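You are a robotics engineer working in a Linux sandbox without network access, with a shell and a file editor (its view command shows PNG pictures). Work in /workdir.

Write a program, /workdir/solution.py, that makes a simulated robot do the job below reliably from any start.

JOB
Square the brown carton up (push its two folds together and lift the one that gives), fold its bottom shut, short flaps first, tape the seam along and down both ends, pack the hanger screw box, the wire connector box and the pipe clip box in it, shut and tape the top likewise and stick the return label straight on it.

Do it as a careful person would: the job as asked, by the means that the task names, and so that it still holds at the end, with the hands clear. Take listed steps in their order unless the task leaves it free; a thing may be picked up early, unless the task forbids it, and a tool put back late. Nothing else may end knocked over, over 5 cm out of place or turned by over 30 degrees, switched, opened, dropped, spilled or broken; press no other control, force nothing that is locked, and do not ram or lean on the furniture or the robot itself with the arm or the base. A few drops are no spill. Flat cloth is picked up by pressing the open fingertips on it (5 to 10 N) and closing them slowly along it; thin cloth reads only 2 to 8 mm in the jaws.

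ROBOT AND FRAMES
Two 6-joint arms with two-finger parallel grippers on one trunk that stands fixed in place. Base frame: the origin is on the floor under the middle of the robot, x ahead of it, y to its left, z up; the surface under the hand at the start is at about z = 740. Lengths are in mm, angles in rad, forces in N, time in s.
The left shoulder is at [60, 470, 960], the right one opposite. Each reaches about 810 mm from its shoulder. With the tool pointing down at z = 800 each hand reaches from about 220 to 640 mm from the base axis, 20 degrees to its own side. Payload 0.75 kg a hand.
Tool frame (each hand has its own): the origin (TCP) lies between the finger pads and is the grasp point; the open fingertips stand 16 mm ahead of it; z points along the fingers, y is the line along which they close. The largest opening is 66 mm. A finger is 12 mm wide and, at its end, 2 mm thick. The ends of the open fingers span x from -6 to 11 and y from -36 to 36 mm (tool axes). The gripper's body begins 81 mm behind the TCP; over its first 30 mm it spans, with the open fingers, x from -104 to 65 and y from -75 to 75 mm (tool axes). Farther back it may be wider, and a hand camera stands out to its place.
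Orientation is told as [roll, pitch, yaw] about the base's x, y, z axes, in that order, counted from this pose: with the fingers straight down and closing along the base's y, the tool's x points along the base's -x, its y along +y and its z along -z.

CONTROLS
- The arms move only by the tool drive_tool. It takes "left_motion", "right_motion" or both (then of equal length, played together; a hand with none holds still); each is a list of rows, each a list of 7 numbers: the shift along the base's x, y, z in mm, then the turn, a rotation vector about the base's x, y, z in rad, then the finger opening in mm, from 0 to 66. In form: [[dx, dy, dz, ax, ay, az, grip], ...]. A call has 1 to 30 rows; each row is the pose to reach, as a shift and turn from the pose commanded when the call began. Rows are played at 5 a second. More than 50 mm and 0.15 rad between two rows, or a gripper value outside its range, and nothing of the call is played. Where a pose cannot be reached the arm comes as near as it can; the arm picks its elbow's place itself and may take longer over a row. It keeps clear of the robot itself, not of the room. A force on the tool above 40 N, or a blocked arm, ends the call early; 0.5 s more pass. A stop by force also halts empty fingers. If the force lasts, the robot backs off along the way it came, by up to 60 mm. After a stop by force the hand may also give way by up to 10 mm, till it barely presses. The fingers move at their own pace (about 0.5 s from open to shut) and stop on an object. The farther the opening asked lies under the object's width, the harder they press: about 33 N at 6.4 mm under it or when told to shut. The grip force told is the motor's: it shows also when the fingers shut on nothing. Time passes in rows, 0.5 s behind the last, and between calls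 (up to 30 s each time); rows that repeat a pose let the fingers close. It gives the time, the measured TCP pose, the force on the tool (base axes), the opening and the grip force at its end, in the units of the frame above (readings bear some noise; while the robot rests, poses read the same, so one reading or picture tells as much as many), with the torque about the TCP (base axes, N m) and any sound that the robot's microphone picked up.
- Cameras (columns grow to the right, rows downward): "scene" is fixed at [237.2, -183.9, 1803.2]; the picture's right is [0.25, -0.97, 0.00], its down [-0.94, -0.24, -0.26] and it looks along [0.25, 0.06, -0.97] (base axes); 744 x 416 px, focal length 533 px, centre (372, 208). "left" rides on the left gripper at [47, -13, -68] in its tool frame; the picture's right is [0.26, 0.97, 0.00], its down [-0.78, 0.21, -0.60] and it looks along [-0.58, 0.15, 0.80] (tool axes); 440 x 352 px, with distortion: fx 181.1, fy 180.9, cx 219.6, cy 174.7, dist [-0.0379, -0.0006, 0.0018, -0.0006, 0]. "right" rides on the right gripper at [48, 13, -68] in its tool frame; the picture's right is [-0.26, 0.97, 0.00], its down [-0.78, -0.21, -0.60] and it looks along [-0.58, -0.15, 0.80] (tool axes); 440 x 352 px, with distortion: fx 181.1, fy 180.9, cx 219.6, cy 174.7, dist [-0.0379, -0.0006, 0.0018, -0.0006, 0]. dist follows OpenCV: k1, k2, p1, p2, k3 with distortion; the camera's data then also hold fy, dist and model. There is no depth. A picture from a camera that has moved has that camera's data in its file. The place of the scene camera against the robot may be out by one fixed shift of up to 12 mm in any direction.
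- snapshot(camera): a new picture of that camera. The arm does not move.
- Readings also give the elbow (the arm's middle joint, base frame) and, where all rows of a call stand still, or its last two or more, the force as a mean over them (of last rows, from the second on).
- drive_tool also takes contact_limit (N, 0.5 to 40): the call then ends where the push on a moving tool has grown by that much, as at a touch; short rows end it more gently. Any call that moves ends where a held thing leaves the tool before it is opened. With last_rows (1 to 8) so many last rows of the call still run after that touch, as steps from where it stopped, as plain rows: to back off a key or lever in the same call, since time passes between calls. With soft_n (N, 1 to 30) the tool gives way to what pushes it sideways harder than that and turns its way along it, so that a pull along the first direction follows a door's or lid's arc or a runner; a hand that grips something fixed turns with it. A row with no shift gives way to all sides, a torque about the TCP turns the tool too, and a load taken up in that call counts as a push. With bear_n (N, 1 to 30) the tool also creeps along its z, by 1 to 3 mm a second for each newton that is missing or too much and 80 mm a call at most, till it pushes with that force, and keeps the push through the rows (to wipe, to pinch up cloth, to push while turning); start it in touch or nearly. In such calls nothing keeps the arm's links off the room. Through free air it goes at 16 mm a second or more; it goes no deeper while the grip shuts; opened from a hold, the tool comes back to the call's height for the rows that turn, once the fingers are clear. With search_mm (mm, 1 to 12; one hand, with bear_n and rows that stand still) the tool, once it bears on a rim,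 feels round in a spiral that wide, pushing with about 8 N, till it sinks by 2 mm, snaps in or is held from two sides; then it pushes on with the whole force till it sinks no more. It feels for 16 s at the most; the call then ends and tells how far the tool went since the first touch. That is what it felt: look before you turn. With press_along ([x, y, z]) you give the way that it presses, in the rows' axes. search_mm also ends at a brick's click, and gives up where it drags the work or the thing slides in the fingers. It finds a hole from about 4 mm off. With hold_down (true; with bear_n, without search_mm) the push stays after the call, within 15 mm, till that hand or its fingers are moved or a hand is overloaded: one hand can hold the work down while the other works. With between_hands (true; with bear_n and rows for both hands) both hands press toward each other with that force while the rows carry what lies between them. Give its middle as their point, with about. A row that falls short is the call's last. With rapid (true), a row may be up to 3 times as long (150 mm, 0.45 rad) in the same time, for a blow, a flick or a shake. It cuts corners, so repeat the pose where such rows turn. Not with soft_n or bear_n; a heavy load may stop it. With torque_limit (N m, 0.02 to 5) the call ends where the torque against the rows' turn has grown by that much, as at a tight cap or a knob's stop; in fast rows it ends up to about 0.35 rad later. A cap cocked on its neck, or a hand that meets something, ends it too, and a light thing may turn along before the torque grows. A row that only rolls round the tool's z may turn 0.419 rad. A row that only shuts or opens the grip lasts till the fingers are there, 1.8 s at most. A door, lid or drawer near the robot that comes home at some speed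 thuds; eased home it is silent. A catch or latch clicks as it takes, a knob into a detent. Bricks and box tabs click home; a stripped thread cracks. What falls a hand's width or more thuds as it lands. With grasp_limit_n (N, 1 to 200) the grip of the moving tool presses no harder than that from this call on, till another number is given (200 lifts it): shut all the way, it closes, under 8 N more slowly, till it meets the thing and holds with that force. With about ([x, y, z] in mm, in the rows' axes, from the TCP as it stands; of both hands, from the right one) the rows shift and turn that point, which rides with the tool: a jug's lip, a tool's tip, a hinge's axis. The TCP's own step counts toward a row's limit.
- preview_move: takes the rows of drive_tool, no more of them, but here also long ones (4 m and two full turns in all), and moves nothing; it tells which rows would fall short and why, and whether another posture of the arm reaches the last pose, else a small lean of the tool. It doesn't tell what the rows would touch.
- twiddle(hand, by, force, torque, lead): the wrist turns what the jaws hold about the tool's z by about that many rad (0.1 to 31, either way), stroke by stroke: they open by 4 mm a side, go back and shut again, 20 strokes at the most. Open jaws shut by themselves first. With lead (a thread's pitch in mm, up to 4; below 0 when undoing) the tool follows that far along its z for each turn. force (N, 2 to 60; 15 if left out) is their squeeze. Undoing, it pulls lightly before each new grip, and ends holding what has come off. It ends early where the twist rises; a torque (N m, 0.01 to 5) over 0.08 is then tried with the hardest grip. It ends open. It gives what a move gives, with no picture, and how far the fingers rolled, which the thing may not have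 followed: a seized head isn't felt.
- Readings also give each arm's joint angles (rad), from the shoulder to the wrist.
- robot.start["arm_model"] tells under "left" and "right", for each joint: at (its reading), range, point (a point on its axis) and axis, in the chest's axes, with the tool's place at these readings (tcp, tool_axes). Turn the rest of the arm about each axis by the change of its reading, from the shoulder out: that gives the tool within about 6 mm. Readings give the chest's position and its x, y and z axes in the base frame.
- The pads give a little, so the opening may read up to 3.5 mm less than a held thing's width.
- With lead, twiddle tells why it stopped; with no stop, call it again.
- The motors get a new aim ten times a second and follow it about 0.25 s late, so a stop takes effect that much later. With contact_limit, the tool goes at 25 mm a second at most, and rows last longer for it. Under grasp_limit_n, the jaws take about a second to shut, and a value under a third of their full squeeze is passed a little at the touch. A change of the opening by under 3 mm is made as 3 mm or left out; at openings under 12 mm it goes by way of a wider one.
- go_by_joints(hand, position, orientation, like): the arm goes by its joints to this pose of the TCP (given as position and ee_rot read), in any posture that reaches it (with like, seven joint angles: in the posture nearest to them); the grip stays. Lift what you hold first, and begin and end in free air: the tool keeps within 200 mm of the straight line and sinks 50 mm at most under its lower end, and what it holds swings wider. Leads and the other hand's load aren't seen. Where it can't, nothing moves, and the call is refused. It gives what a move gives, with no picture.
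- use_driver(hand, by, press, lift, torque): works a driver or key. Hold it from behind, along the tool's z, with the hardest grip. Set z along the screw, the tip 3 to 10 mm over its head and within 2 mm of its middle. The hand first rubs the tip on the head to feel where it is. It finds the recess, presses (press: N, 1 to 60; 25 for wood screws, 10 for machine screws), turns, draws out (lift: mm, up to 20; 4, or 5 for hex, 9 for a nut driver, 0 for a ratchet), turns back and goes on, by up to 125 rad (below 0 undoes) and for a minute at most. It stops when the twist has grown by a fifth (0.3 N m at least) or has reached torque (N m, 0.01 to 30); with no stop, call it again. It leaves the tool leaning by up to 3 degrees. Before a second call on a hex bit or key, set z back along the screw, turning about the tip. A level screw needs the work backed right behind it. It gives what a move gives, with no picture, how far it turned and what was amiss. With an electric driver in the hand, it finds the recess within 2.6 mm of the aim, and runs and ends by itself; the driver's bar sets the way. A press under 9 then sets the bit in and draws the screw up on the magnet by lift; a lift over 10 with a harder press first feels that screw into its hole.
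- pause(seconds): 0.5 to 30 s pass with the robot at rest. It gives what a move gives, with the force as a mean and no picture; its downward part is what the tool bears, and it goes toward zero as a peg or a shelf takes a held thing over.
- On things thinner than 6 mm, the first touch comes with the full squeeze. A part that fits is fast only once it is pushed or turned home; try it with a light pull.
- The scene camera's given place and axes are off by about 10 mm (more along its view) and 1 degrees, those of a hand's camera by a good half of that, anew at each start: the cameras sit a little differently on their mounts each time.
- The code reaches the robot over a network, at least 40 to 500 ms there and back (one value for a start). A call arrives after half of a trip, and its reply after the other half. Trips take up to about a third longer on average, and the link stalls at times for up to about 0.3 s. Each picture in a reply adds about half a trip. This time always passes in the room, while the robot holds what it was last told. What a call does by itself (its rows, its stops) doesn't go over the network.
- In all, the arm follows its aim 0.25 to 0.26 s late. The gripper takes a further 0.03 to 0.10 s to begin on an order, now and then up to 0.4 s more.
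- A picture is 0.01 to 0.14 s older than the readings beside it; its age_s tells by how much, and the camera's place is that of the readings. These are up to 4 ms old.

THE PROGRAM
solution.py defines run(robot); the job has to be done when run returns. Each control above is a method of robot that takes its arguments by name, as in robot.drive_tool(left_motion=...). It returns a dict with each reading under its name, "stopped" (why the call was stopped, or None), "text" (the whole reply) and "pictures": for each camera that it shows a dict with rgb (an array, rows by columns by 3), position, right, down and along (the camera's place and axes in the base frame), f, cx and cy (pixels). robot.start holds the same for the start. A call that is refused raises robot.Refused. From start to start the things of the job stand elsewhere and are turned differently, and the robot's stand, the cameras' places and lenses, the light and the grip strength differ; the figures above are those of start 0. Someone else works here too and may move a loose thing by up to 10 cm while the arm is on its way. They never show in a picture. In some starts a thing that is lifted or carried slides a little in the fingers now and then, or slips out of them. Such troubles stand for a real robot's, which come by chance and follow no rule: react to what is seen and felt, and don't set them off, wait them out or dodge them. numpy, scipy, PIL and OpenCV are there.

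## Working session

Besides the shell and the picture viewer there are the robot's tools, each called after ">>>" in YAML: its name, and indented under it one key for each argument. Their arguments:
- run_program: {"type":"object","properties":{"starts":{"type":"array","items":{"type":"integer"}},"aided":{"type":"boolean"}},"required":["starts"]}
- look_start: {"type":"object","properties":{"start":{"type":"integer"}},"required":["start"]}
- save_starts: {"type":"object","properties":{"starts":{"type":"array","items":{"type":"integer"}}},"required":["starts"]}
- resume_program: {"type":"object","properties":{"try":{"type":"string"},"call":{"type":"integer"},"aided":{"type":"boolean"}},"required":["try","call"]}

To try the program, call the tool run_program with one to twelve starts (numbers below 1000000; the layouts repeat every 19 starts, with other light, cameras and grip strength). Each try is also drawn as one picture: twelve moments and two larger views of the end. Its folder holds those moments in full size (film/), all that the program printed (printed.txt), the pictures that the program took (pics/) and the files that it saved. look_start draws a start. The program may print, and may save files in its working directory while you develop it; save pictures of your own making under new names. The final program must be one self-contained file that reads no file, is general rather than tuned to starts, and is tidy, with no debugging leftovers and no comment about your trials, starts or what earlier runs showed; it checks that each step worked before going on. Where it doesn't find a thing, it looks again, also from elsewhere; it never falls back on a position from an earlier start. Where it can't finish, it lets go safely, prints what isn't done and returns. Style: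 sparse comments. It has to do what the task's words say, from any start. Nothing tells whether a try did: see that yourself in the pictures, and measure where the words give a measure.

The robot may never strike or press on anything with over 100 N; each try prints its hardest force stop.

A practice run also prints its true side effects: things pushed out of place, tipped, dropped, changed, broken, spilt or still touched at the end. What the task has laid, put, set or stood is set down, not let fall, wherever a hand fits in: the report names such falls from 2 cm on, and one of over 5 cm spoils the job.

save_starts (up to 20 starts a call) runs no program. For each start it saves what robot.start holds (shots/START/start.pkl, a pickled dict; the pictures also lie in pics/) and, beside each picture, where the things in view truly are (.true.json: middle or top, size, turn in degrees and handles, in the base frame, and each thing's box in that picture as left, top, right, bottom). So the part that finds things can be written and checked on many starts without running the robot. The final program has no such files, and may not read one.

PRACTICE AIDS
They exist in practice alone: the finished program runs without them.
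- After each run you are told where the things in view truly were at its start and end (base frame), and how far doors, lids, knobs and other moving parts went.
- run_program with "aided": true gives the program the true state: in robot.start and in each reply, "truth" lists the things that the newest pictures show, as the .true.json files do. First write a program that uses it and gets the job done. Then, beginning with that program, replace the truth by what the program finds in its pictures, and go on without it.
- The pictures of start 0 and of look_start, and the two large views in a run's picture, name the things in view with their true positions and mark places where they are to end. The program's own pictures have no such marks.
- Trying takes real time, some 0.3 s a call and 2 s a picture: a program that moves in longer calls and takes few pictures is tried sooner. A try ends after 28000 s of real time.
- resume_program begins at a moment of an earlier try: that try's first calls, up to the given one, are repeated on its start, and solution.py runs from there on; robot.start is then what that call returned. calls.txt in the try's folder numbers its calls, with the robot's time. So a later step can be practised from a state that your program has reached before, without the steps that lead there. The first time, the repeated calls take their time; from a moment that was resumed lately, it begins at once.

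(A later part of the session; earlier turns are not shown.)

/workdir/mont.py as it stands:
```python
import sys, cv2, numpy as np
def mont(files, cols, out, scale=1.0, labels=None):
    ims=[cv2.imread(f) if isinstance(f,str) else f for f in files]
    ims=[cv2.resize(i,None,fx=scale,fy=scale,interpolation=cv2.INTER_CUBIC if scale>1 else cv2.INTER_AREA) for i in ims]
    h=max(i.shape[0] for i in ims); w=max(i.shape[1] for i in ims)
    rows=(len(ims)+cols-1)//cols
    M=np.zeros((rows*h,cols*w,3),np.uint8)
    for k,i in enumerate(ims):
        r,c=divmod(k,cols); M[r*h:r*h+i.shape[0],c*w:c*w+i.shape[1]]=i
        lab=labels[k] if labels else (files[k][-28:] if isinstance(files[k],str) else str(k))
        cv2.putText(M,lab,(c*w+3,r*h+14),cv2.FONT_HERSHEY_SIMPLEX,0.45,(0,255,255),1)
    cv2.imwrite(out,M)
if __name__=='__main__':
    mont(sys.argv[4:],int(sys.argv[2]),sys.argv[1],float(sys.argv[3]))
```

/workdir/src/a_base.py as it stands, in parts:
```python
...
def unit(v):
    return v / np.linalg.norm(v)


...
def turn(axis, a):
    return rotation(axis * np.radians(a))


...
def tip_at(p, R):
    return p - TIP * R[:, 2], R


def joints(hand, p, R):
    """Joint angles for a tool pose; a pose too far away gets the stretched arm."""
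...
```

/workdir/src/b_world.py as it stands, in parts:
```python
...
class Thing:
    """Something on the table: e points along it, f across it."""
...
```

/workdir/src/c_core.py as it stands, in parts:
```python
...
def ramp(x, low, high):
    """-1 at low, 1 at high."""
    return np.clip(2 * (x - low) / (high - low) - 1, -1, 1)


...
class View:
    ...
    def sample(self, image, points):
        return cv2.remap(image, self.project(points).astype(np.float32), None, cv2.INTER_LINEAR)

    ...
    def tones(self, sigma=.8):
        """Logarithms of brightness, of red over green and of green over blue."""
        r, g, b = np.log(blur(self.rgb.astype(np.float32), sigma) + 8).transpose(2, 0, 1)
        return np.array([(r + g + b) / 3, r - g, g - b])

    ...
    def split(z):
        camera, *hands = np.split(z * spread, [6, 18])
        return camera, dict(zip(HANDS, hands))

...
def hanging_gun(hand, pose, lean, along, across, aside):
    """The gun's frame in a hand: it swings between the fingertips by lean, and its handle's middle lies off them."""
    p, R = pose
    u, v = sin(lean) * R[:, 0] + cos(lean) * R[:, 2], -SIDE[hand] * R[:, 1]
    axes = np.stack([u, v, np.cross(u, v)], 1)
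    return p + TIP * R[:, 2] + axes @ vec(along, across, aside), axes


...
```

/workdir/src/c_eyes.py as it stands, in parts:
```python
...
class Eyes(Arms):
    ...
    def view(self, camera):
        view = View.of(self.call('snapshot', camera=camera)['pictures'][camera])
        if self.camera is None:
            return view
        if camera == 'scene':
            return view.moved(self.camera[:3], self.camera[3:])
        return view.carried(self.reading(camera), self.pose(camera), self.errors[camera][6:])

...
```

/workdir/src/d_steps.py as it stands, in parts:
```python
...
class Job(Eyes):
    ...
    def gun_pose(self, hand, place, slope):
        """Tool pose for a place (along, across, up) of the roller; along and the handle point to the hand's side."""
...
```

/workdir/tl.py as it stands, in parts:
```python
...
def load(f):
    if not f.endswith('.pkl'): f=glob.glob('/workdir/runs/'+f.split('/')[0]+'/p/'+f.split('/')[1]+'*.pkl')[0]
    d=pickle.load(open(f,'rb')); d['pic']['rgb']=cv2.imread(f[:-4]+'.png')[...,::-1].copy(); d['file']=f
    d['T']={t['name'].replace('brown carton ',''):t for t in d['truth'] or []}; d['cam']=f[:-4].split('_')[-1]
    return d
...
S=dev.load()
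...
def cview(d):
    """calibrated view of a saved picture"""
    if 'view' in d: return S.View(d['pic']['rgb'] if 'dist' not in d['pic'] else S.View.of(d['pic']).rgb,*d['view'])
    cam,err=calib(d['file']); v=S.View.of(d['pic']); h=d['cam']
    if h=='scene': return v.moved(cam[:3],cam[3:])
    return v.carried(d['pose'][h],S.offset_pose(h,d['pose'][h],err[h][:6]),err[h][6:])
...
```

View /workdir/v/a.png

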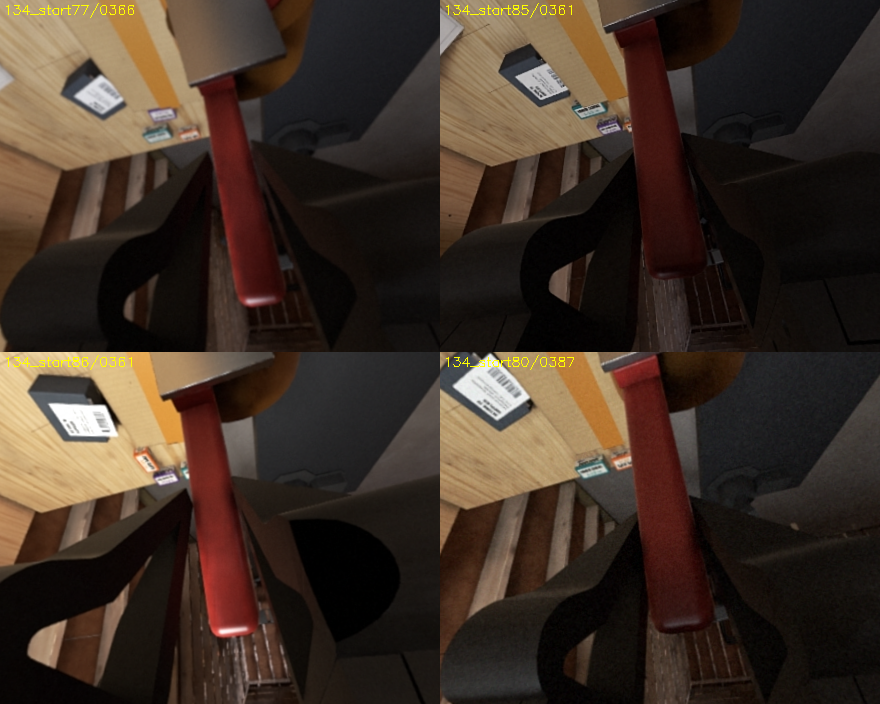

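```bash
cd /workdir; cat tdepth.py; python3 tdepth.py 134 2>&1 | cut -c1-200 | head -40; grep -B3 -A3 "left the tool" runs/134_start85/log.txt | head -8 | cut -c1-150
```

```text
from tl import *
import sys
for run in sorted(glob.glob(f'/workdir/runs/{sys.argv[1]}_start*')):
    txt=run.split('/')[-1]; last=None
    for f in sorted(glob.glob(run+'/p/*.pkl')):
        d=pickle.load(open(f,'rb'))
        if 'let_hang' not in d['who'] or f.endswith('scene.pkl'): continue
        hand=f[:-4].split('_')[-1]; T={t['name']:t for t in d['truth'] or []}
        if 'red tape gun' not in T or d['jaws'][hand]!=0: continue
        t=T['red tape gun']; c=np.array(t['centre']); h=np.array(t['handles'][0]); a=S.unit(c-h); p,R=d['pose'][hand]
        w=S.unit(np.cross(a,-S.SIDE[hand]*R[:,1])); u=S.turn(w,-10.3)@a; A=np.stack([u,np.cross(w,u),w],1); off=(h-p-16*R[:,2])@A
        who=d['who'][d['who'].index('let_hang')-1]
        txt+=f" {who[:4]}{hand[0].upper()}{off[0]:.0f},{off[2]:.0f}"
    print(txt)
134_start76 takeR4,-9 passR5,-7 tapeL-39,18 passL-36,13 put_R1,-10 takeR2,-9 passR3,-7 tapeL-41,-4 passL-33,-9 put_R-6,-12
134_start77 takeR2,-9 passR6,-8 tapeL-46,12 passL-41,14 put_R-9,17
134_start78 takeR3,2 passR6,-5 tapeL-42,14 passL-35,16 put_R-6,5 takeR3,1 passR9,-4 tapeL-42,12 passL-36,14 put_R-6,9
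134_start79 takeR2,-11 passR4,-8 tapeL-51,14 passL-46,9 put_R1,-15 takeR4,-13 passR12,-10 tapeL-42,14 passL-32,9 put_R-4,-5
134_start80 takeR5,-14 passR6,-11 tapeL-45,9 passL-36,9 put_R7,-14 takeR6,-15 passR7,-12 tapeL-42,7 passL-31,6 put_R-5,-14
134_start81 takeR2,-4 passR5,-10 tapeL-48,12 passL-42,8 put_R2,-15 takeR1,-4 passR3,-10 tapeL-51,13 passL-47,11 put_R1,-12
134_start82 takeR3,8 put_R-1,9 put_R1,9 put_R4,2 put_R4,-12 put_R3,-14 put_R3,-15 put_R4,-14 put_R4,-14 put_R5,-13 put_R6,-12 put_R6,-11
134_start83 takeR3,-8 put_R10,-8 takeR3,-8 passR8,-5 tapeL-50,2 passL-44,13 put_R8,-4 takeR2,-10 passR7,-7 tapeL-47,0 passL-42,12 put_R5,-5 takeR3,-10 passR8,-9 tapeL-48,4 passL-42,15 put_R2,-7
134_start84
134_start85 takeR4,-13 passR2,-14 tapeL-50,12 passL-46,6 put_R2,-13
134_start86 takeR-1,-20 passR10,-9 tapeL-43,12 passL-38,10 put_R-4,14
134_start87 takeR2,-18 passR2,-9 tapeL-41,13 passL-35,3 put_R-5,-5 takeR3,-16 passR2,-8 tapeL-39,19 passL-35,9 put_R1,-6
#76 L(490,-41,770) lag(2,-4,1) F(-8,13,5) g66 cont18
#77 L(491,-43,771) lag(1,-2,0) F(3,-6,3) g49
#78 L(476,-21,832) lag(2,-1,18) F(12,-18,-7) g49
#79 L(466,60,917) lag(-34,273,6) F(4,-5,1) g10 !!stopped in row 6 (left hand): the held thing left the tool; the comman {'heard': 'thud'}
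Trouble: an arm was stopped on its way.

#80 L(466,60,917) lag(-0,-0,0) F(-1,0,-1) g35
--
```

```bash
cd /workdir; cat tl.py; sed -n 36,152p src/c_core.py; sed -n 220,236p src/c_core.py
```

```text
"""Test data loader."""
import cv2,numpy as np,pickle,glob,os,json
from mont import mont
np.set_printoptions(precision=1,suppress=True,linewidth=200)
def load(f):
    if not f.endswith('.pkl'): f=glob.glob('/workdir/runs/'+f.split('/')[0]+'/p/'+f.split('/')[1]+'*.pkl')[0]
    d=pickle.load(open(f,'rb')); d['pic']['rgb']=cv2.imread(f[:-4]+'.png')[...,::-1].copy(); d['file']=f
    d['T']={t['name'].replace('brown carton ',''):t for t in d['truth'] or []}; d['cam']=f[:-4].split('_')[-1]
    return d
def proj(pic,p):
    d=(np.asarray(p,float)-pic['position'])@np.array([pic['right'],pic['down'],pic['along']]).T
    return d[...,:2]/d[...,2:]*pic['f']+(pic['cx'],pic['cy'])
def crop(im,c,r,s):
    cx,cy=int(c[0]),int(c[1]); i=cv2.copyMakeBorder(im,400,400,400,400,0)
    return cv2.resize(i[cy+400-r:cy+400+r,cx+400-r:cx+400+r],None,fx=s,fy=s,interpolation=cv2.INTER_CUBIC)

if os.path.exists('/workdir/v/a.png'): os.remove('/workdir/v/a.png')
import dev,time
S=dev.load()
def true_standing(d,guess):
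    T=d['T']; cs=[]
    for n,t in T.items():
        if n.endswith('flap') and 'axis' in t and abs(t['axis'][2])<.2:
            pv=np.array(t['pivot'],float); a=S.azimuth(t['axis']); long=n.split()[0] in('front','back')
            if long:
                az=S.wrap(a-90,180)+90; f=S.heading(az-90); cs.append((pv-np.sign((pv-guess.c)@f)*87*f,az))
    if not cs: return None,{}
    k=S.Thing(np.mean([c for c,_ in cs],0),np.mean([a for _,a in cs])); ang={}
    up='bottom' if guess.c[2]>850 else 'top'
    for n in ('left','right','front','back'):
        m=f'{n} {up} flap'
        if m in T:
            q=k.local(np.array(T[m]['pivot'])); ang[('left' if q[0]>0 else 'right') if n in('left','right') else ('back' if q[1]>0 else 'front')]=T[m]['now']
    return k,ang
def overlay(v,faces,s=1):
    im=v.rgb[...,::-1].copy(); c=v.paint(faces); im[c>=S.EDGES]=(0,0,255); return im
def grey(a,lo=-1,hi=1): return cv2.applyColorMap(np.clip((a-lo)/(hi-lo)*255,0,255).astype(np.uint8),cv2.COLORMAP_TURBO)
def calib(run):
    r=int(run.split('start')[1].split('/')[0]); return pickle.load(open(f'/workdir/v/c_{r}.pkl','rb')) if os.path.exists(f'/workdir/v/c_{r}.pkl') else (np.zeros(6),{h:np.zeros(12) for h in S.HANDS})
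def cview(d):
    """calibrated view of a saved picture"""
    if 'view' in d: return S.View(d['pic']['rgb'] if 'dist' not in d['pic'] else S.View.of(d['pic']).rgb,*d['view'])
    cam,err=calib(d['file']); v=S.View.of(d['pic']); h=d['cam']
    if h=='scene': return v.moved(cam[:3],cam[3:])
    return v.carried(d['pose'][h],S.offset_pose(h,d['pose'][h],err[h][:6]),err[h][6:])
def top(v,k,z,w,h,g=.5):
    e,f=np.meshgrid(np.arange(-w/2,w/2,g),np.arange(-h/2,h/2,g))
    return v.sample(v.rgb,S.level(k.c,z)+e[...,None]*k.e+f[...,None]*k.f)
def maximise(score, start, spread, rounds=14, count=40):
    """Cross-entropy search; gives the best score and its parameters."""
    random, mean, root = np.random.default_rng(1), vec(*start), np.diag(vec(*spread))
    best = score(mean), mean
    weights = np.log(count // 4 + .5) - np.log(np.arange(1, count // 4 + 1))
    weights /= weights.sum()
    for _ in range(rounds):
        steps = random.standard_normal((count, len(mean))) @ root.T
        scores = np.array([score(mean + step) for step in steps])
        good = steps[np.argsort(-scores)[:len(weights)]]
        if scores.max() > best[0]:
            best = scores.max(), mean + good[0]
        mean = mean + weights @ good
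        root = np.linalg.cholesky(.5 * root @ root.T + .5 * (good.T * weights) @ good + 1e-9 * np.eye(len(mean)))
    return best


class View:
    """A picture with its pinhole camera; painted models are scored against its maps of evidence."""

    def __init__(self, rgb, eye, axes, focal, centre):
        self.rgb, self.eye, self.axes, self.focal, self.centre = rgb, eye, axes, focal, centre
        self.shape = rgb.shape[:2]

    @classmethod
    def of(cls, picture):
        rgb, focal = picture['rgb'], vec(picture['f'], picture.get('fy', picture['f']))
        centre = vec(picture['cx'], picture['cy'])
        if 'dist' in picture:
            lens = np.array([[focal[0], 0, centre[0]], [0, focal[1], centre[1]], [0, 0, 1]])
            rgb = cv2.undistort(np.ascontiguousarray(rgb), lens, vec(*picture['dist']))
        u, _, vt = np.linalg.svd(np.array([picture[key] for key in ('right', 'down', 'along')], float).T)
        return cls(rgb, vec(*picture['position']), u @ vt, focal, centre)

    def blank(self):
        return View(np.zeros_like(self.rgb), self.eye, self.axes, self.focal, self.centre)

    def moved(self, shift, swing=np.zeros(3)):
        return View(self.rgb, self.eye + shift, rotation(swing) @ self.axes, self.focal, self.centre)

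    def carried(self, old, new, slip):
        """A hand's camera, taken from one tool pose to another, with the error of its mount."""
        eye, axes = old[1].T @ (self.eye - old[0]) + slip[:3], rotation(slip[3:]) @ old[1].T @ self.axes
        return View(self.rgb, new[0] + new[1] @ eye, new[1] @ axes, self.focal, self.centre)

    def project(self, points):
        d = (points - self.eye) @ self.axes
        return d[..., :2] / np.maximum(d[..., 2:], 5) * self.focal + self.centre

    def rays(self, pixels):
        d = (pixels - self.centre) / self.focal
        return np.concatenate([d, np.ones_like(d[..., :1])], -1) @ self.axes.T

    def on_level(self, pixels, z):
        rays = self.rays(pixels)
        return self.eye + rays * ((z - self.eye[2]) / np.minimum(rays[..., 2], -.01))[..., None]

    def facing(self, point, span, grain):
        """The picture as if turned to a point: span mm wide there, at grain mm a pixel."""
        along, n = unit(point - self.eye), int(span / grain)
        right = unit(np.cross(self.axes[:, 1], along))
        view = View(np.zeros((n, n)), self.eye, np.stack([right, np.cross(along, right), along], 1),
                    vec(1, 1) * norm(point - self.eye) / grain, vec(n, n) / 2)
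        source = self.project(self.eye + 100 * view.rays(view.pixels())).astype(np.float32)
        view.rgb = cv2.remap(self.rgb, source, None, cv2.INTER_CUBIC)
        return view

    def from_above(self, point, span, grain):
        """The level through a point as if seen from straight above."""
        n = int(span / grain)
        view = View(np.zeros((n, n)), point + 1e5 * Z, np.diag([1., -1, -1]), vec(1, 1) * 1e5 / grain, vec(n, n) / 2)
        view.rgb = self.sample(self.rgb, view.on_level(view.pixels(), point[2]))
        return view

    def sample(self, image, points):
        return cv2.remap(image, self.project(points).astype(np.float32), None, cv2.INTER_LINEAR)

    def pixels(self):
        return np.indices(self.shape)[::-1].transpose(1, 2, 0).astype(float)

    def tones(self, sigma=.8):
        """Logarithms of brightness, of red over green and of green over blue."""
        r, g, b = np.log(blur(self.rgb.astype(np.float32), sigma) + 8).transpose(2, 0, 1)
        return np.array([(r + g + b) / 3, r - g, g - b])

    def weigh(self, regions, edges):
        self.maps = np.zeros((EDGES + 8, *self.shape), np.float32)
        self.maps[1:1 + len(regions)], self.maps[EDGES:] = regions, edges
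        self.index = np.arange(self.maps[0].size).reshape(self.shape)

    def paint(self, faces):
        """Faces are (corners, map, outlined), farthest first; two corners make a line, many a convex body."""
        canvas = np.zeros(self.shape, np.uint8)
        pixels, at = np.rint(16 * self.project(np.concatenate([face[0] for face in faces]))).astype(np.int32), 0
        for corners, code, outlined in faces:
            ring, at = pixels[at:at + len(corners)], at + len(corners)
            if len(ring) > 4:
                ring = cv2.convexHull(ring)[:, 0]
            if len(ring) > 2:
                cv2.fillConvexPoly(canvas, ring, int(code), 8, 4)
            if outlined:
                ring = ring.tolist()
                for a, b in zip(ring, ring[1:] + ring[:1]):
                    cv2.line(canvas, a, b, EDGES + round(math.atan2(b[1] - a[1], b[0] - a[0]) * 8 / math.pi) % 8, 1, 8, 4)
        return canvas

    def score(self, faces):
        canvas = self.paint(faces)
        x, y, w, h = cv2.boundingRect(canvas)
        part = np.s_[y:y + h, x:x + w]
        return float(self.maps.take(canvas[part] * np.int32(self.index.size) + self.index[part]).sum())

    def share(self, faces):
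        """The mean evidence over the painted pixels."""
        return self.score(faces) / max(np.count_nonzero(self.paint(faces)), 50)




def paint_view(view):
    """Evidence for the paints of the small things; glare and the grey robot say nothing against a colour."""
    tones = view.tones()
    light, red, yellow = tones
    light, neutral = light - np.percentile(light, 85), ramp(abs(red) + abs(yellow), .28, .12)
    tints = [ramp(-red, -.02, .16), ramp(-yellow, -.04, .16), np.minimum(ramp(red, .18, .45), ramp(yellow, .1, .3)),
             np.minimum(ramp(red, .25, .5), ramp(yellow, .4, .2)), np.minimum(ramp(yellow, .4, .65), ramp(red, .1, .3))]
    white = np.minimum(neutral, ramp(light, -.5, -.15))
    pale = np.minimum(ramp(abs(red) + abs(yellow), .42, .18), ramp(light, -1.6, -.6))
    shades = [np.maximum(white, -.3), .5 * pale, -.8 * np.maximum(white, 0), np.minimum(neutral, ramp(light, -.25, -.55))]
    view.weigh(shades + [tint * (1 - neutral) / 2 * (light > -2.1) for tint in tints], 4 * edge_maps(steps(tones), .08))
    return view


def oblong(k, e0, e1, half, *heights):
```

```bash
cd /workdir; cat > tgrip.py <<'EOF'
from tl import *
import sys
def depth(view,hand,pose,held):
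    """width of the handle at the fingertips"""
    o,A=S.hanging_gun(hand,pose,held[0],0,0,0)
    light,red,yellow=view.tones()
    m=np.minimum(S.ramp(red,.25,.5),S.ramp(yellow,.4,.2))
    ws=[]
    for along in (-10,0,10,20):
        pts=o+along*A[:,0]+np.arange(-35,35,.25)[None,:,None]*A[:,1]
        ws.append((view.sample(m.astype(np.float32),pts)>0).sum()*.25)
    h=abs((view.eye-o)@A[:,2])
    return np.array(ws), h*22/np.median(ws)-h+15
res=[]
for run in sorted(sum((glob.glob(f'/workdir/runs/{r}_start*') for r in sys.argv[1:]),[])):
    txt=run.split('/')[-1]
    for f in sorted(glob.glob(run+'/p/*_right.pkl')):
        d=pickle.load(open(f,'rb'))
        if 'let_hang' not in d['who']: continue
        hand='right'; T={t['name']:t for t in d['truth'] or []}
        if 'red tape gun' not in T or d['jaws'][hand]!=0: continue
        who=d['who'][d['who'].index('let_hang')-1]
        t=T['red tape gun']; c=np.array(t['centre']); h=np.array(t['handles'][0]); a=S.unit(c-h); p,R=d['pose'][hand]
        w=S.unit(np.cross(a,-S.SIDE[hand]*R[:,1])); u=S.turn(w,-10.3)@a; A=np.stack([u,np.cross(w,u),w],1); off=(h-p-16*R[:,2])@A
        d=load(f); v=cview(d)
        ws,e=depth(v,hand,(p,R),d['held'])
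        txt+=f" {who[:3]}{off[2]:.0f}/{e:.0f}"; res.append((off[2],e))
    print(txt)
r=np.array(res); r=r[np.isfinite(r).all(1)]; print(np.median(r[:,1]-r[:,0]),np.std(r[:,1]-r[:,0]))
EOF
python3 tgrip.py 124 134 2>&1 | cut -c1-170
```

```text
124_start38 tak-14/-5 pas-12/-13 put-1/-3 tak-13/-6 pas-11/-10 put-4/-5 tak-14/-6 put-17/-9 tak-13/-4 put-17/-9 tak-15/-6 put-18/-11
124_start39 tak-8/9 pas-9/-10 put6/0 tak-7/9 pas-8/-8 put-4/-4
124_start41
124_start42 tak-17/-4 pas-14/-9 put-7/-3
124_start43 tak-3/-1 pas-8/-10 put-5/-10 tak-3/-4 pas-10/-11 put-13/-15 tak-3/-4 put-5/-5
124_start44 tak6/1 pas-8/-4 put-10/-7 tak3/-0 pas-9/-4 put-10/-4
124_start45 tak-2/3 put-5/10 tak-1/-1 put-4/13 tak-2/1 put-5/5 tak-2/-1 put-5/12 tak-3/3 put-6/12
124_start46 tak-2/4 put1/3 tak-1/4 put1/4 tak-2/5 put1/3 tak0/5 put2/7 tak-2/3 put0/2
124_start48 tak-23/-3 pas-11/-11 put-6/-7 tak-23/-4 pas-11/-12 put-8/-7
124_start49 tak-21/-5 pas-12/-9 put-9/-7 tak-19/-1 pas-10/-7 put-2/-5 tak-20/-1 put-17/-5 tak-20/-1 put-16/-4
124_start52 tak11/1 pas-3/1
124_start54 tak-24/-4 pas-12/-8 put-13/-11 tak-23/-4 pas-12/-9 put-15/-14
134_start76 tak-9/4 pas-7/-8 put-10/-9 tak-9/3 pas-7/-7 put-12/-15
134_start77 tak-9/-1 pas-8/-8 put17/7
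134_start78 tak2/-3 pas-5/-8 put5/0 tak1/-3 pas-4/-7 put9/4
134_start79 tak-11/-3 pas-8/-6 put-15/-16 tak-13/-6 pas-10/-10 put-5/-7
134_start80 tak-14/-1 pas-11/-7 put-14/-9 tak-15/-3 pas-12/-9 put-14/-10
134_start81 tak-4/-6 pas-10/-9 put-15/-15 tak-4/-5 pas-10/-11 put-12/-13
134_start82 tak8/0 put9/0 put9/8 put2/6 put-12/7 put-14/13 put-15/17 put-14/17 put-14/17 put-13/19 put-12/16 put-11/17
134_start83 tak-8/-5 put-8/-15 tak-8/-6 pas-5/-11 put-4/-9 tak-10/-8 pas-7/-13 put-5/-10 tak-10/-9 pas-9/-13 put-7/-11
134_start84
134_start85 tak-13/1 pas-14/-3 put-13/-1
134_start86 tak-20/-3 pas-9/-9 put14/2
134_start87 tak-18/3 pas-9/-5 put-5/-1 tak-16/3 pas-8/-3 put-6/-1
3.2442482641063 9.131232218773135
```

```bash
cd /workdir; for d in $(ls -d runs/1[0-3][0-9]_start* | sort -V); do [ -f $d/log.txt ] && awk -v d=${d##*/} '/^== /{s=$2" "$3" "$4} /left the tool/{l=$0; sub(/lag.*!!stopped in/,"",l); sub(/the held thing left the tool; the comm[a-z]*/,"",l); print d, s, substr(l,1,90)}' $d/log.txt; done | cut -c1-150; ls -d runs/1[0-3][0-9]_start* | wc -l
```

```text
106_start0 0 clear the #53 L(431,-33,819)  row 4 (left hand): 
106_start2 0 clear the #52 L(456,156,913)  row 6 (left hand): 
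107_start1 0 clear the #40 L(493,114,820)  row 4 (left hand): 
107_start1 tape @call 215 #221 R(515,-576,968)  row 12 (right hand): 
107_start2 0 clear the #47 L(450,183,828)  row 4 (left hand): 
107_start4 back @call 325 #333 R(484,-796,967)  row 7 (right hand): 
119_start20 back @call 336 #343 R(582,-582,972)  row 3 (right hand): 
119_start24 back @call 662 #669 R(568,-616,973)  row 4 (right hand): 
123_start20  #347 R(553,-582,947)  row 4 (right hand): 
124_start46 0 clear the #56 L(371,172,841)  row 4 (left hand): 
124_start46 0 clear the #124 L(359,8,831)  row 5 (left hand): 
124_start46 0 clear the #125 L(359,8,831)  row 1 (left hand): 
124_start52 strip2 @call 342 #357 L(369,67,1018)  row 2 (left hand):  {'heard': 'rip, snap'}
127_start46 0 clear the #115 L(361,10,832)  row 5 (left hand): 
127_start46 0 clear the #116 L(361,9,831)  row 1 (left hand): 
127_start46 5 pack the #558 L(486,247,838)  row 4 (left hand): 
127_start53 7 pack the #880 L(396,313,843)  row 4 (left hand): 
128_start62 0 clear the #71 L(506,96,829)  row 5 (left hand): 
134_start77 back @call 363 #371 R(557,-581,951)  row 3 (right hand): 
134_start79 7 pack the #489 L(521,261,835)  row 1 (left hand): 
134_start85 0 clear the #79 L(466,60,917)  row 6 (left hand):  {'heard': 'thud'}
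134_start85 back @call 358 #363 R(605,-641,1058)  row 21 (right hand):  {'heard': 'thud'}
134_start86 0 clear the #44 L(390,157,840)  row 4 (left hand): 
134_start86 back @call 358 #365 R(556,-640,978)  row 3 (right hand): 
127
```

```bash
cd /workdir; n=$(grep -n "^== tape" runs/134_start82/log.txt | head -1 | cut -d: -f1); sed -n "$n,$((n+40))p" runs/134_start82/log.txt | cut -c1-260; sed -n 17,70p src/d_steps.py
```

```text
== tape @call 332 pics 65 clock 546 real 757 cpu 64
#333 R(344,-807,892) lag(8,1,9) F(-8,7,0) g56
   share 0.75 [ 354.6 -809.4   16.1]
#335 R(347,-810,816) lag(2,-0,2) F(3,-2,3) g56
#336 R(348,-812,782) lag(1,0,3) F(2,-1,5) g56
#337 R(348,-812,781) lag(0,-1,4) F(2,-4,6) g22
#338 R(375,-778,1077) lag(-4,-0,25) F(2,-2,-10) g22
#339 R(375,-809,1079) lag(1,8,14) F(10,-16,2) g22
#340 R(376,-808,1080) lag(0,5,20) F(6,-9,-2) g22
#341 R(377,-808,1081) lag(-0,5,19) F(8,-13,-1) g22
   held share 0.59 [35.8  6.  -0.7  0.4]
  standing (361,27,875) 81 moved (1,1) err (3,1,-1) l94/93 r92/94 f91/90 b88/90 [88.1]
#345 R(289,-330,1174) lag(6,2,25) F(-3,-4,-12) g22
== strip1 @call 345 pics 69 clock 570 real 797 cpu 66
#346 R(326,-186,1123) lag(-21,13,3) F(-1,1,1) g22
   ((-12, 150, 18), []) est (-6,-2,131)  g22
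   held share 0.45 [35.8 12.1  2.  -6.7]
#348 R(344,-189,1093) lag(4,-5,1) F(-1,1,-0) g22
   ((-12, 100, 18), []) est (-14,3,104)  g22
   held share 0.42 [31.9  4.2 -7.2  6.2]
#350 R(328,-177,1089) lag(-2,-2,16) F(9,6,-2) g22
   ((-12, 100, 18), []) est (-13,1,92)  g22
   held share 0.43 [ 33.    6.2 -12.1   6.5]
#352 R(324,-180,1095) lag(1,0,25) F(2,-2,-4) g22
   ((-12, 100, 18), []) est (-9,-4,91)  g22
off [-3.7 -3.1 24.4] [123.1 -43.1 217.7]
#353 R(333,-181,1072) lag(-4,2,1) F(-2,2,-1) g22
   ((-12, 60, 18), []) est (-12,-2,73)  g22
#354 R(334,-181,1067) lag(-3,1,0) F(-1,2,3) g22
   ((-12, 50, 18), []) est (-15,-1,74)  g22
#355 R(335,-181,1060) lag(-3,2,-2) F(0,1,7) g22 {'heard': 'rip'}
   ((-12, 40, 18), ['rip']) est (-17,-1,71)  g22
#356 R(334,-181,1038) lag(-3,2,-4) F(0,1,6) g23
   ((-12, 17, 18), []) est (-20,-2,54)  g23
#357 R(319,-208,1036) lag(1,-3,-2) F(4,5,1) g23
   ((20, 17, 18), []) est (9,-6,52)  g23
#358 R(309,-238,1034) lag(0,-4,-5) F(3,6,4) g23 {'heard': 'rip'}
   ((52, 11, 18), ['rip']) est (40,-3,51)  g23
#359 R(305,-275,1022) lag(-1,-2,-7) F(4,5,5) g23 {'heard': 'rip'}
   ((84, 7, 16), ['rip']) est (73,1,48)  g23
#360 R(300,-308,1013) lag(-3,-1,-6) F(5,5,4) g23 {'heard': 'rip'}
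    def withdraw(self, **ways):
        """Take hands off the work and out of the picture."""
        self.sync(*ways)
        self.go({h: within_reach(h, self.cmd[h][0] + by, self.cmd[h][1]) for h, by in ways.items()}, step=25)
        self.home(*ways)

    def persist(self, step, *args):
        """Every step begins with a look, so after a mishap the hands let go and it is done again."""
        for attempt in range(6):
            try:
                if attempt:
                    self.release()
                step(*args)
                return True
            except Exception as trouble:
                print(f'Trouble: {trouble}.')
                log('' if isinstance(trouble, Failed) else __import__('traceback').format_exc()[-700:])
        return False

    def give_up(self):
        """Let go of everything; what cannot be put back in its place is set down where it is."""
        if not self.persist(self.release):
            for hand in self.load:
                self.press(hand, 8, tries=8)
                self.grip(hand, 66)
                self.shift(hand, 100 * Z)

    def holds(self, hand):
        return self.jaws[hand] == 0 and self.opening(hand) > 12

    def check_load(self):
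        for hand, thing in self.load.items():
            if not self.holds(hand):
                raise Failed(f'the {thing} slipped from the fingers')

    def release(self):
        """Take the hands off the work, and set down what they carry."""
        self.sync(*HANDS)
        self.load = {h: thing for h, thing in self.load.items() if self.holds(h)}
        empty = [h for h in HANDS if h not in self.load]
        for h in empty:
            if self.jaws[h] + 1.5 < self.opening(h):
                self.grip(h, min(66, self.opening(h) + 25))
        for h in self.load:
            self.lift(h, 130)
        if empty:
            self.withdraw(**{h: max(0, 1010 - self.tip(h)[2]) * Z - 25 * level(self.pose(h)[1][:, 2], 0) for h in empty})
        for h, thing in list(self.load.items()):
            if thing in BOXES:
                self.put_box(h, thing, self.free_spot(thing, lambda box: self.parking(box) + norm(box.c - SHOULDER[h]) * (h == 'right')))
            else:
                self.put_gun_back()
            self.home(h)
```

```bash
cd /workdir; n=$(grep -n "^== tape" runs/134_start82/log.txt | head -1 | cut -d: -f1); sed -n "$((n+41)),$((n+110))p" runs/134_start82/log.txt | grep -v "^   ((\|^   (0\|^$" | cut -c1-330
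```

```text
#361 R(288,-355,984) lag(-1,3,3) F(2,3,0) g23
#362 L(376,102,945) lag(-5,3,-0) F(2,-1,29) g66 bear24
#363 R(285,-350,972) lag(-1,3,7) F(1,-1,1) g23
#364 R(288,-336,971) lag(-2,-14,5) F(3,-4,-4) g23 bear4.0
#365 R(288,-334,981) lag(5,-4,10) F(-0,-3,-15) g23 bear4.0
#366 R(291,-334,975) lag(2,-0,9) F(-7,-4,0) g23 bear4.0 {'heard': 'snap, rip'}
#367 R(298,-335,958) lag(-6,2,7) F(2,-6,4) g23 bear4.0
#368 R(298,-334,958) lag(-5,0,5) F(-1,-8,1) g23 bear7.0
#369 R(290,-328,986) lag(-1,-6,7) F(6,-7,-13) g23 bear7.0
#370 R(290,-329,984) lag(-8,2,6) F(-0,-8,4) g23 bear7.0
#371 R(289,-329,973) lag(-13,5,-6) F(0,-11,4) g23 bear7.0 {'right hand out of reach, approached as far as the arm can': "row 2 (row 2: the arm would meet the robot's body; short by 2.0 mm and 0.0 rad)"}
#372 R(303,-283,1047) lag(43,107,135) F(-1,-7,-10) g23 {'right hand out of reach, approached as far as the arm can': 'row 8 (row 8: joint 6 at its end (1 is at the shoulder); short by 3.0 mm and 0.017 rad)
#373 R(304,-282,1049) lag(21,24,253) F(-4,-8,-10) g23 {'right hand out of reach, approached as far as the arm can': 'row 1 (row 1: joint 6 at its end (1 is at the shoulder); short by 18.0 mm and 0.052 rad
== pass1 @call 373 pics 72 clock 610 real 866 cpu 67
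#374 L(381,200,988) lag(3,-11,48) F(-0,-1,-7) g66
#375 L(266,103,1152) lag(9,-3,40) F(6,-3,1) g66 R(372,-302,1467) lag(-12,9,-2) F(-5,-4,-9) g22 {'heard': 'snap'}
#376 L(266,103,1152) lag(4,-8,41) F(5,-3,0) g66 R(429,-282,1286) lag(10,-31,1) F(-7,-8,-16) g22
#377 L(266,103,1152) lag(4,-8,40) F(4,-2,0) g66 R(355,-171,1259) lag(-83,53,-8) F(-8,-10,-20) g22 {'right hand out of reach, approached as far as the arm can': 'row 9 (row 9: joint 5, 6 at its end (1 is at the shoulder); short by 6.0 mm and 0.052 r
Trouble: an arm was stopped on its way.
#378 R(326,-198,1271) lag(-195,-228,118) F(9,10,12) g22 {'right hand out of reach, approached as far as the arm can': 'row 3 (row 3: joint 5, 6 at its end (1 is at the shoulder); short by 11.0 mm and 0.0 ra
#379 L(268,125,1155) lag(-2,2,-2) F(8,-6,2) g66
#380 L(291,470,1098) lag(-16,-16,-23) F(7,-0,4) g66
== back @call 381 pics 72 clock 635 real 902 cpu 68
#382 R(325,-199,1270) lag(2,1,1) F(5,7,6) g22
#383 R(324,-199,1270) lag(2,1,1) F(4,6,3) g22
   held share 0.64 [15.1 12.5 -1.4  5. ]
#386 R(363,-244,1271) lag(98,-202,-3) F(-10,-7,-19) g22 {'right hand out of reach, approached as far as the arm can': 'row 7 (row 7: joint 5 at its end (1 is at the shoulder); short by 10.0 mm and 0.14 rad)
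Trouble: an arm was stopped on its way.
#387 R(354,-250,1273) lag(-223,-182,128) F(9,8,10) g22 {'right hand out of reach, approached as far as the arm can': 'row 2 (row 2: joint 5 at its end (1 is at the shoulder); short by 20.0 mm and 0.017 rad
#388 L(299,477,1090) lag(-1,-0,0) F(4,0,5) g66
#389 L(293,470,1089) lag(-2,-0,3) F(4,-0,4) g66
== back @call 390 pics 74 clock 646 real 918 cpu 68
#391 R(354,-250,1273) lag(1,0,-0) F(5,5,1) g22
#392 R(354,-250,1273) lag(1,0,-0) F(9,10,12) g22
   held share 0.52 [ 7.3 20.1  0.4 -0.5]
#395 R(396,-317,1273) lag(60,-189,-4) F(-5,1,-8) g22 {'right hand out of reach, approached as far as the arm can': 'row 9 (row 9: joint 4, 5 at its end (1 is at the shoulder); short by 9.0 mm and 0.14 ra
Trouble: an arm was stopped on its way.
#396 R(385,-323,1275) lag(-247,-124,128) F(11,9,12) g22 {'right hand out of reach, approached as far as the arm can': 'row 2 (row 2: joint 4, 5 at its end (1 is at the shoulder); short by 21.0 mm and 0.017 
#397 L(298,476,1089) lag(-1,1,-0) F(1,0,-0) g66
#398 L(293,469,1089) lag(-3,0,3) F(6,-1,0) g66
== back @call 399 pics 76 clock 656 real 932 cpu 69
#400 R(385,-324,1275) lag(0,1,0) F(0,4,-3) g23
#401 R(384,-324,1275) lag(0,1,-0) F(3,7,0) g23
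   held share 0.30 [ 2.1 12.4  4.3 -3.2]
#404 R(419,-404,1277) lag(23,-178,-6) F(-12,3,-19) g22 {'right hand out of reach, approached as far as the arm can': 'row 11 (row 11: joint 4, 5 at its end (1 is at the shoulder); short by 7.0 mm and 0.07 
Trouble: an arm was stopped on its way.
#405 R(408,-406,1280) lag(-263,-61,126) F(11,7,11) g22 {'right hand out of reach, approached as far as the arm can': 'row 2 (row 2: joint 4, 5 at its end (1 is at the shoulder); short by 20.0 mm and 0.0 ra
#406 L(298,477,1089) lag(-0,-0,-0) F(1,1,1) g66
#407 L(293,470,1088) lag(-2,-0,4) F(4,-0,-1) g66
== back @call 408 pics 78 clock 668 real 948 cpu 69
#409 R(406,-406,1280) lag(1,-0,-0) F(-1,4,-7) g22
#410 R(407,-406,1280) lag(0,-0,-0) F(10,7,11) g22
   held share 0.74 [-21.1   9.8   1.    1.1]
```

```bash
cd /workdir; cat > /tmp/t1.py <<'EOF'
from tl import *
np.set_printoptions(precision=2)
class J(S.Job):
    def __init__(s): pass
j=J()
for c,az,nose in (((361,27,875),81,(123,-43,218)),((380,-20,875),90,(110,-31,230)),((400,150,875),90,(110,-31,230))):
    j.carton=S.Thing(c,az); j.nose=np.array(nose,float); print(c,az)
    for st in ((330,60,75),(120,160,45),(-12,150,18),(-12,50,18),(114,50,14),(152,40,9),(141,30,4),(130,10,4),(124,20,30),(118,35,45),(118,35,60),(190,70,65),(245,140,70)):
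        p,R=j.gun_pose('right',(st[0],0,st[1]),st[2]); print('  ',st,p.round(),S.joints('right',p,R))
p,R=S.tip_at(S.vec(270,-110,875+105+241+30),S.aim(90,28)); print(S.joints('right',p,R))
EOF
PYTHONPATH=.:$PYTHONPATH python3 /tmp/t1.py; sed -n 1,152p src/b_world.py
```

```text
(361, 27, 875) 81
   (330, 60, 75) [ 298. -321. 1188.] [ 0.76 -0.54  1.76 -0.29  1.4   0.96]
   (120, 160, 45) [ 311. -235. 1242.] [ 0.8  -0.51  1.7  -0.09  1.03  1.19]
   (-12, 150, 18) [ 320. -182. 1143.] [ 0.83 -0.53  2.28  0.14  0.09  1.26]
   (-12, 50, 18) [ 337. -184. 1043.] [ 0.7  -0.34  2.49  2.51  0.36 -1.18]
   (114, 50, 14) [ 299. -314. 1027.] [ 0.08 -0.68  2.82  1.87  0.79 -0.74]
   (152, 40, 9) [ 291. -359.  997.] [-0.37 -0.46  2.92  1.75  1.25 -0.97]
   (141, 30, 4) [ 292. -354.  965.] [-0.34 -0.12  2.97  1.91  1.41 -1.34]
   (130, 10, 4) [ 294. -344.  945.] [-0.24  0.06  2.98  2.03  1.47 -1.52]
   (124, 20, 30) [ 303. -287. 1057.] [ 0.43 -0.75  2.58  1.04  0.39  0.11]
   (118, 35, 45) [ 311. -233. 1117.] [ 0.8  -0.58  2.17 -0.13  0.63  1.26]
   (118, 35, 60) [ 321. -175. 1148.] [ 1.   -0.29  1.76 -0.37  1.03  1.4 ]
   (190, 70, 65) [ 313. -225. 1190.] [ 0.94 -0.37  1.66 -0.32  1.24  1.23]
   (245, 140, 70) [ 307. -258. 1265.] [ 0.9  -0.31  1.32 -0.31  1.57  1.06]
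(380, -20, 875) 90
   (330, 60, 75) [ 373. -386. 1189.] [ 0.17 -0.39  1.62  0.15  1.4   0.25]
   (120, 160, 45) [ 373. -298. 1237.] [ 0.21 -0.38  1.61  0.59  1.24  0.41]
   (-12, 150, 18) [ 373. -241. 1133.] [ 0.27 -0.4   2.21  1.42  0.78 -0.21]
   (-12, 50, 18) [ 373. -241. 1033.] [ 0.27 -0.24  2.44  1.81  0.8  -0.77]
   (114, 50, 14) [ 373. -374. 1017.] [-0.33 -0.15  2.47  1.52  1.31 -0.85]
   (152, 40, 9) [ 373. -419.  985.] [-0.51  0.06  2.45  1.46  1.48 -1.01]
   (141, 30, 4) [ 373. -413.  954.] [-0.5   0.23  2.48  1.53  1.52 -1.17]
   (130, 10, 4) [ 373. -402.  934.] [-0.46  0.3   2.5   1.57  1.51 -1.26]
   (124, 20, 30) [ 373. -349. 1049.] [-0.15 -0.36  2.36  1.26  1.06 -0.51]
   (118, 35, 45) [ 373. -296. 1112.] [ 0.21 -0.44  2.07  0.72  0.9   0.13]
   (118, 35, 60) [ 373. -239. 1146.] [ 0.57 -0.31  1.76  0.15  1.01  0.67]
   (190, 70, 65) [ 373. -290. 1189.] [ 0.44 -0.33  1.61  0.15  1.25  0.55]
   (245, 140, 70) [ 373. -323. 1265.] [ 0.37 -0.24  1.22  0.12  1.59  0.49]
(400, 150, 875) 90
   (330, 60, 75) [ 393. -216. 1189.] [ 0.71 -0.08  1.33 -0.13  1.38  0.77]
   (120, 160, 45) [ 393. -128. 1237.] [ 0.73 -0.06  1.3   0.19  1.04  0.91]
   (-12, 150, 18) [ 393.  -71. 1133.] [ 0.76 -0.06  1.88  1.44  0.3  -0.1 ]
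   (-12, 50, 18) [ 393.  -71. 1033.] [ 0.76  0.08  2.08  2.32  0.42 -1.03]
   (114, 50, 14) [ 393. -204. 1017.] [ 0.37 -0.07  2.39  2.06  0.81 -0.96]
   (152, 40, 9) [ 393. -249.  985.] [ 0.19  0.04  2.48  2.06  1.08 -1.1 ]
   (141, 30, 4) [ 393. -243.  954.] [ 0.2   0.22  2.5   2.18  1.25 -1.26]
   (130, 10, 4) [ 393. -232.  934.] [ 0.25  0.3   2.49  2.25  1.28 -1.33]
   (124, 20, 30) [ 393. -179. 1049.] [ 0.52 -0.18  2.19  1.41  0.47 -0.33]
   (118, 35, 45) [ 393. -126. 1112.] [ 0.73 -0.11  1.77  0.28  0.62  0.78]
   (118, 35, 60) [ 393.  -69. 1146.] [ 0.91  0.13  1.27 -0.1   1.06  1.06]
   (190, 70, 65) [ 393. -120. 1189.] [ 0.85  0.07  1.18 -0.1   1.27  0.96]
   (245, 140, 70) [ 393. -153. 1265.] [ 0.82  0.21  0.67 -0.13  1.69  0.85]
[ 0.89  0.15  0.72  0.31  1.87 -0.53]
# ---------------------------------------------------------------- the things

LENGTH, WIDTH, WALL, FLAP, CARD = 240., 170., 94., 85., 4.
ON_FLAPS, ON_BOTTOM = TABLE + 135, TABLE + 53
BOXES = {'hanger screw box': (105, 55, 40), 'wire connector box': (85, 52, 40), 'pipe clip box': (80, 50, 36)}
FEEDER, LABEL, GUN = (145, 118, 75), (114, 76), (330, 125, 65)
FLAPS = ('left', 'right', 'front', 'back')
FAR_LIMIT, ROBOT_FRONT = 690., 200.
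LABEL_HEIGHT, LABEL_PLACE, DROOP, TOP_FACE = TABLE + 75, -41., 31, 54.
# Balls (x, y, z, radius) that wrap the open hand, in its tool frame.
HAND_BALLS = np.array([(0, s * y, z, r) for s in (1, -1) for y, z, r in ((36, 12, 5), (42, -12, 12), (48, -50, 22), (55, -97, 22))]
                      + [(45, 0, -85, 22), (-80, 0, -102, 26), (0, 0, -140, 35), (0, 0, -200, 40)], float)


class Thing:
    """Something on the table: e points along it, f across it."""

    def __init__(self, c, az, size=None):
        self.c, self.az, self.size = vec(*c), az, size
        c, s = math.cos(math.radians(az)), math.sin(math.radians(az))
        self.axes = np.array([[c, s, 0], [s, -c, 0], [0, 0, 1]])
        self.e, self.f = self.axes[:2]

    def at(self, e=0., f=0., z=0.):
        return self.c + e * self.e + f * self.f + z * Z

    def local(self, p):
        return (p - self.c) @ self.axes.T

    def outline(self):
        return np.array([self.at(i * self.size[0] / 2, j * self.size[1] / 2) for i in np.linspace(-1, 1, 9)
                         for j in np.linspace(-1, 1, 5)])

    def distance(self, p):
        d = self.local(p)
        over = np.stack([abs(d[..., 0]) - self.size[0] / 2, abs(d[..., 1]) - self.size[1] / 2,
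                         p[..., 2] - TABLE - self.size[2]], -1)
        return np.linalg.norm(np.maximum(over, 0), axis=-1)


TOP = Thing((0, 0, TABLE), 0, (4000, 4000, 0))
PLATFORM = Thing((0, 0, TABLE), 0, (2 * ROBOT_FRONT, 1400, 95))


def gun_parts(gun):
    """Handle, frame and roll."""
    return [Thing(gun.at(e, f), gun.az, size) for e, f, size in ((-93, 17, (135, 32, 48)), (45, 18, (220, 95, 60)), (30, -6, (100, 112, 60)))]


def hand_gap(p, R, things):
    balls = p + HAND_BALLS[:, :3] @ R.T
    return min([(t.distance(balls) - HAND_BALLS[:, 3]).min() for t in things], default=99)


def flap_point(k, flap, radius, angle, along=0., off=5.):
    """On the outer face of an upper flap of the standing carton; angle 90 is shut."""
    out, half, hinge, side = {'left': (k.e, LENGTH / 2 + 1, 47, k.f), 'right': (-k.e, LENGTH / 2 + 1, 47, k.f),
                              'front': (-k.f, WIDTH / 2 + 1, 51.5, k.e), 'back': (k.f, WIDTH / 2 + 1, 51.5, k.e)}[flap]
    return (k.c + half * out + hinge * Z + along * side + radius * (cos(angle) * Z - sin(angle) * out)
            + off * (cos(angle) * out + sin(angle) * Z))


# What each stage needs round the carton: rectangles (e0, e1, f0, f1) that must be free above a height,
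# places (e, f, z) that each wrist must reach, the ends of its middle line, and their good and least distance
# from the table's edge.
FOOT = (-130, 130, -90, 90, 0)
STAGES = {
    'square': dict(free=[(-290, 134, -138, 138, 0), (0, 198, -138, 138, 50), (0, 270, -20, 20, 0),
                         (170, 250, -105, 65, 50), (-430, 0, -40, 40, 0)],
                   left=[(290, 0, 895), (370, 0, 830)], right=[(-70, 0, 1060), (-190, 0, 1110), (-450, 0, 900)],
                   ends=(-300, 150), margin=(42, 17), wish=None),
    'bottom': dict(free=[FOOT, (-290, 290, -30, 30, 45)],
                   left=[(218, 83, 1150), (221, -115, 1170), (150, 0, 1110)],
                   right=[(-91, -87, 1180), (-87, 46, 1150), (-497, -164, 930), (-340, 0, 875)],
                   ends=(-120, 120), margin=(108, 42), wish=(395, -60, 90)),
    'top': dict(free=[FOOT, (-400, 340, -45, 35, 45)],
                left=[(210, 100, 1040), (221, -115, 1090), (24, 0, 975), (0, -24, 1020), (90, 0, 1160)],
                right=[(-91, -87, 1100), (-87, 46, 1070), (-497, -164, 850), (-340, 0, 815)],
                ends=(-120, 120), margin=(105, 42), wish=(395, 0, 90)),
}


def zone_gaps(centres, az, zones, points):
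    """Least distance of points (x, y, top) from the zones, for each carton place."""
    d = points[None, :, :2] - centres[:, None, :2]
    e, f = d @ heading(az)[:2], d @ heading(az - 90)[:2]
    gaps = [np.where(points[:, 2] > TABLE + z, np.maximum(np.maximum(e0 - e, e - e1), np.maximum(f0 - f, f - f1)), 99).min(1)
            for e0, e1, f0, f1, z in zones]
    return np.min(gaps, 0)


def outlines(things):
    return np.array([level(p, TABLE + t.size[2]) for t in things for p in t.outline()])


def place_costs(need, things, edges, now, centres, az, lane=None):
    """How awkward each place of the carton is for a stage; with a lane to keep free, it is slid there."""
    (edge, left_edge), points = edges, outlines(things)
    wish = need['wish'] or (*now.c[:2], 90)
    cost = (.0005 if lane else .004) * np.sum((centres[:, :2] - wish[:2]) ** 2, 1) + (.05 if lane else .3) * (az - wish[2]) ** 2
    gap = zone_gaps(centres, az, need['free'], points)
    if lane:
        gap = np.minimum(gap, zone_gaps(centres, az, [FOOT], outlines([lane])) + 15)
        for t in .3, .6:
            gap = np.minimum(gap, zone_gaps(now.c + t * (centres - now.c), now.az + t * (az - now.az), [FOOT], points) + 10)
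    cost += .25 * np.maximum(0, 40 - gap) ** 2 + 12 * np.maximum(0, 15 - gap) ** 2
    for h in HANDS:
        for e, f, z in need[h]:
            wrist = centres + e * heading(az) + f * heading(az - 90) + z * Z
            cost += np.maximum(0, np.linalg.norm(wrist - SHOULDER[h], axis=1) - 565) ** 2
            cost += (z < 920) * np.maximum(0, ROBOT_FRONT + 100 + f / 2 - wrist[:, 0]) ** 2
    near, far = sorted(end * cos(az) for end in need['ends'])
    for margin, weight in zip(need['margin'], (.6, 12)):
        cost += weight * np.maximum(0, edge + margin - near - centres[:, 0]) ** 2
    cost += np.maximum(0, ROBOT_FRONT + 150 - near / (2 if need['wish'] else 1) - centres[:, 0]) ** 2
    cost += np.maximum(0, centres[:, 0] + 150 + far - FAR_LIMIT) ** 2
    return cost + .5 * np.maximum(0, centres[:, 1] + (135 if lane else 265) - left_edge) ** 2


def plan_place(need, things, edges, now, lane=None, turns=None):
    """The least cost and its place."""
    centres = np.array([(x, y, 0.) for x in np.arange(330, 560, 5) for y in np.arange(-380, 300 if lane else 120, 10)])
    if turns is None:
        turns = range(70, 111, 10) if lane else range(80, 111, 5) if need['wish'] else range(75, 126, 5)
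    costs = np.array([place_costs(need, things, edges, now, centres, az, lane) for az in turns])
    i, j = np.unravel_index(costs.argmin(), costs.shape)
    return costs[i, j], Thing(centres[j], turns[i])


def label_grip(label, skew, roll, back=0):
    return tip_at(label.at(-40) - back * heading(label.az + skew), aim(label.az + skew, 72, roll))


def plan_label(label, things, edges, now):
    """Which hand takes the label, how, and where the carton must stand to let it."""
    plans = []
    for hand, skew, roll in itertools.product(HANDS, (0, 15, -15, 30, -30), (90, -90)):
        s, other = SIDE[hand], HANDS[hand == 'left']
        poses = [label_grip(label, skew, roll, back) for back in (0, 45)]
        if all(reaches(hand, *pose) for pose in poses):
            p, R = poses[1]
            lane = Thing(p - 105 * R[:, 2] - 20 * R[:, 0], label.az + skew, (200, 170, 100))
            need = {'free': [FOOT, (-330, 330, -45, 35, 45)], 'ends': (-120, 120), 'margin': (92, 42), 'wish': (*now.c[:2], now.az),
                    hand: [(s * (39 + 205 * cos(skew)), LABEL_PLACE - s * 205 * sin(skew), 940), (s * 350, 0, 880)],
                    other: [(-s * 110, LABEL_PLACE, 1005), (-s * 350, 0, 880)]}
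            cost, place = plan_place(need, things, edges, now, lane)
            lay = [tip_at(place.at(s * 30, LABEL_PLACE, ON_BOTTOM + 100), aim(place.az + 90 + 90 * s + skew + a, 72, roll)) for a in (-8, 8)]
            cost += 2000 * sum(not reaches(hand, *pose, 700) for pose in lay)
            plans.append((cost + .15 * skew ** 2 + max(0, stretch(hand, *poses[0]) - 565) ** 2, hand, skew, roll, place))
    if not plans:
        raise Failed('the label is out of reach')
    return min(plans, key=lambda plan: plan[0])
```

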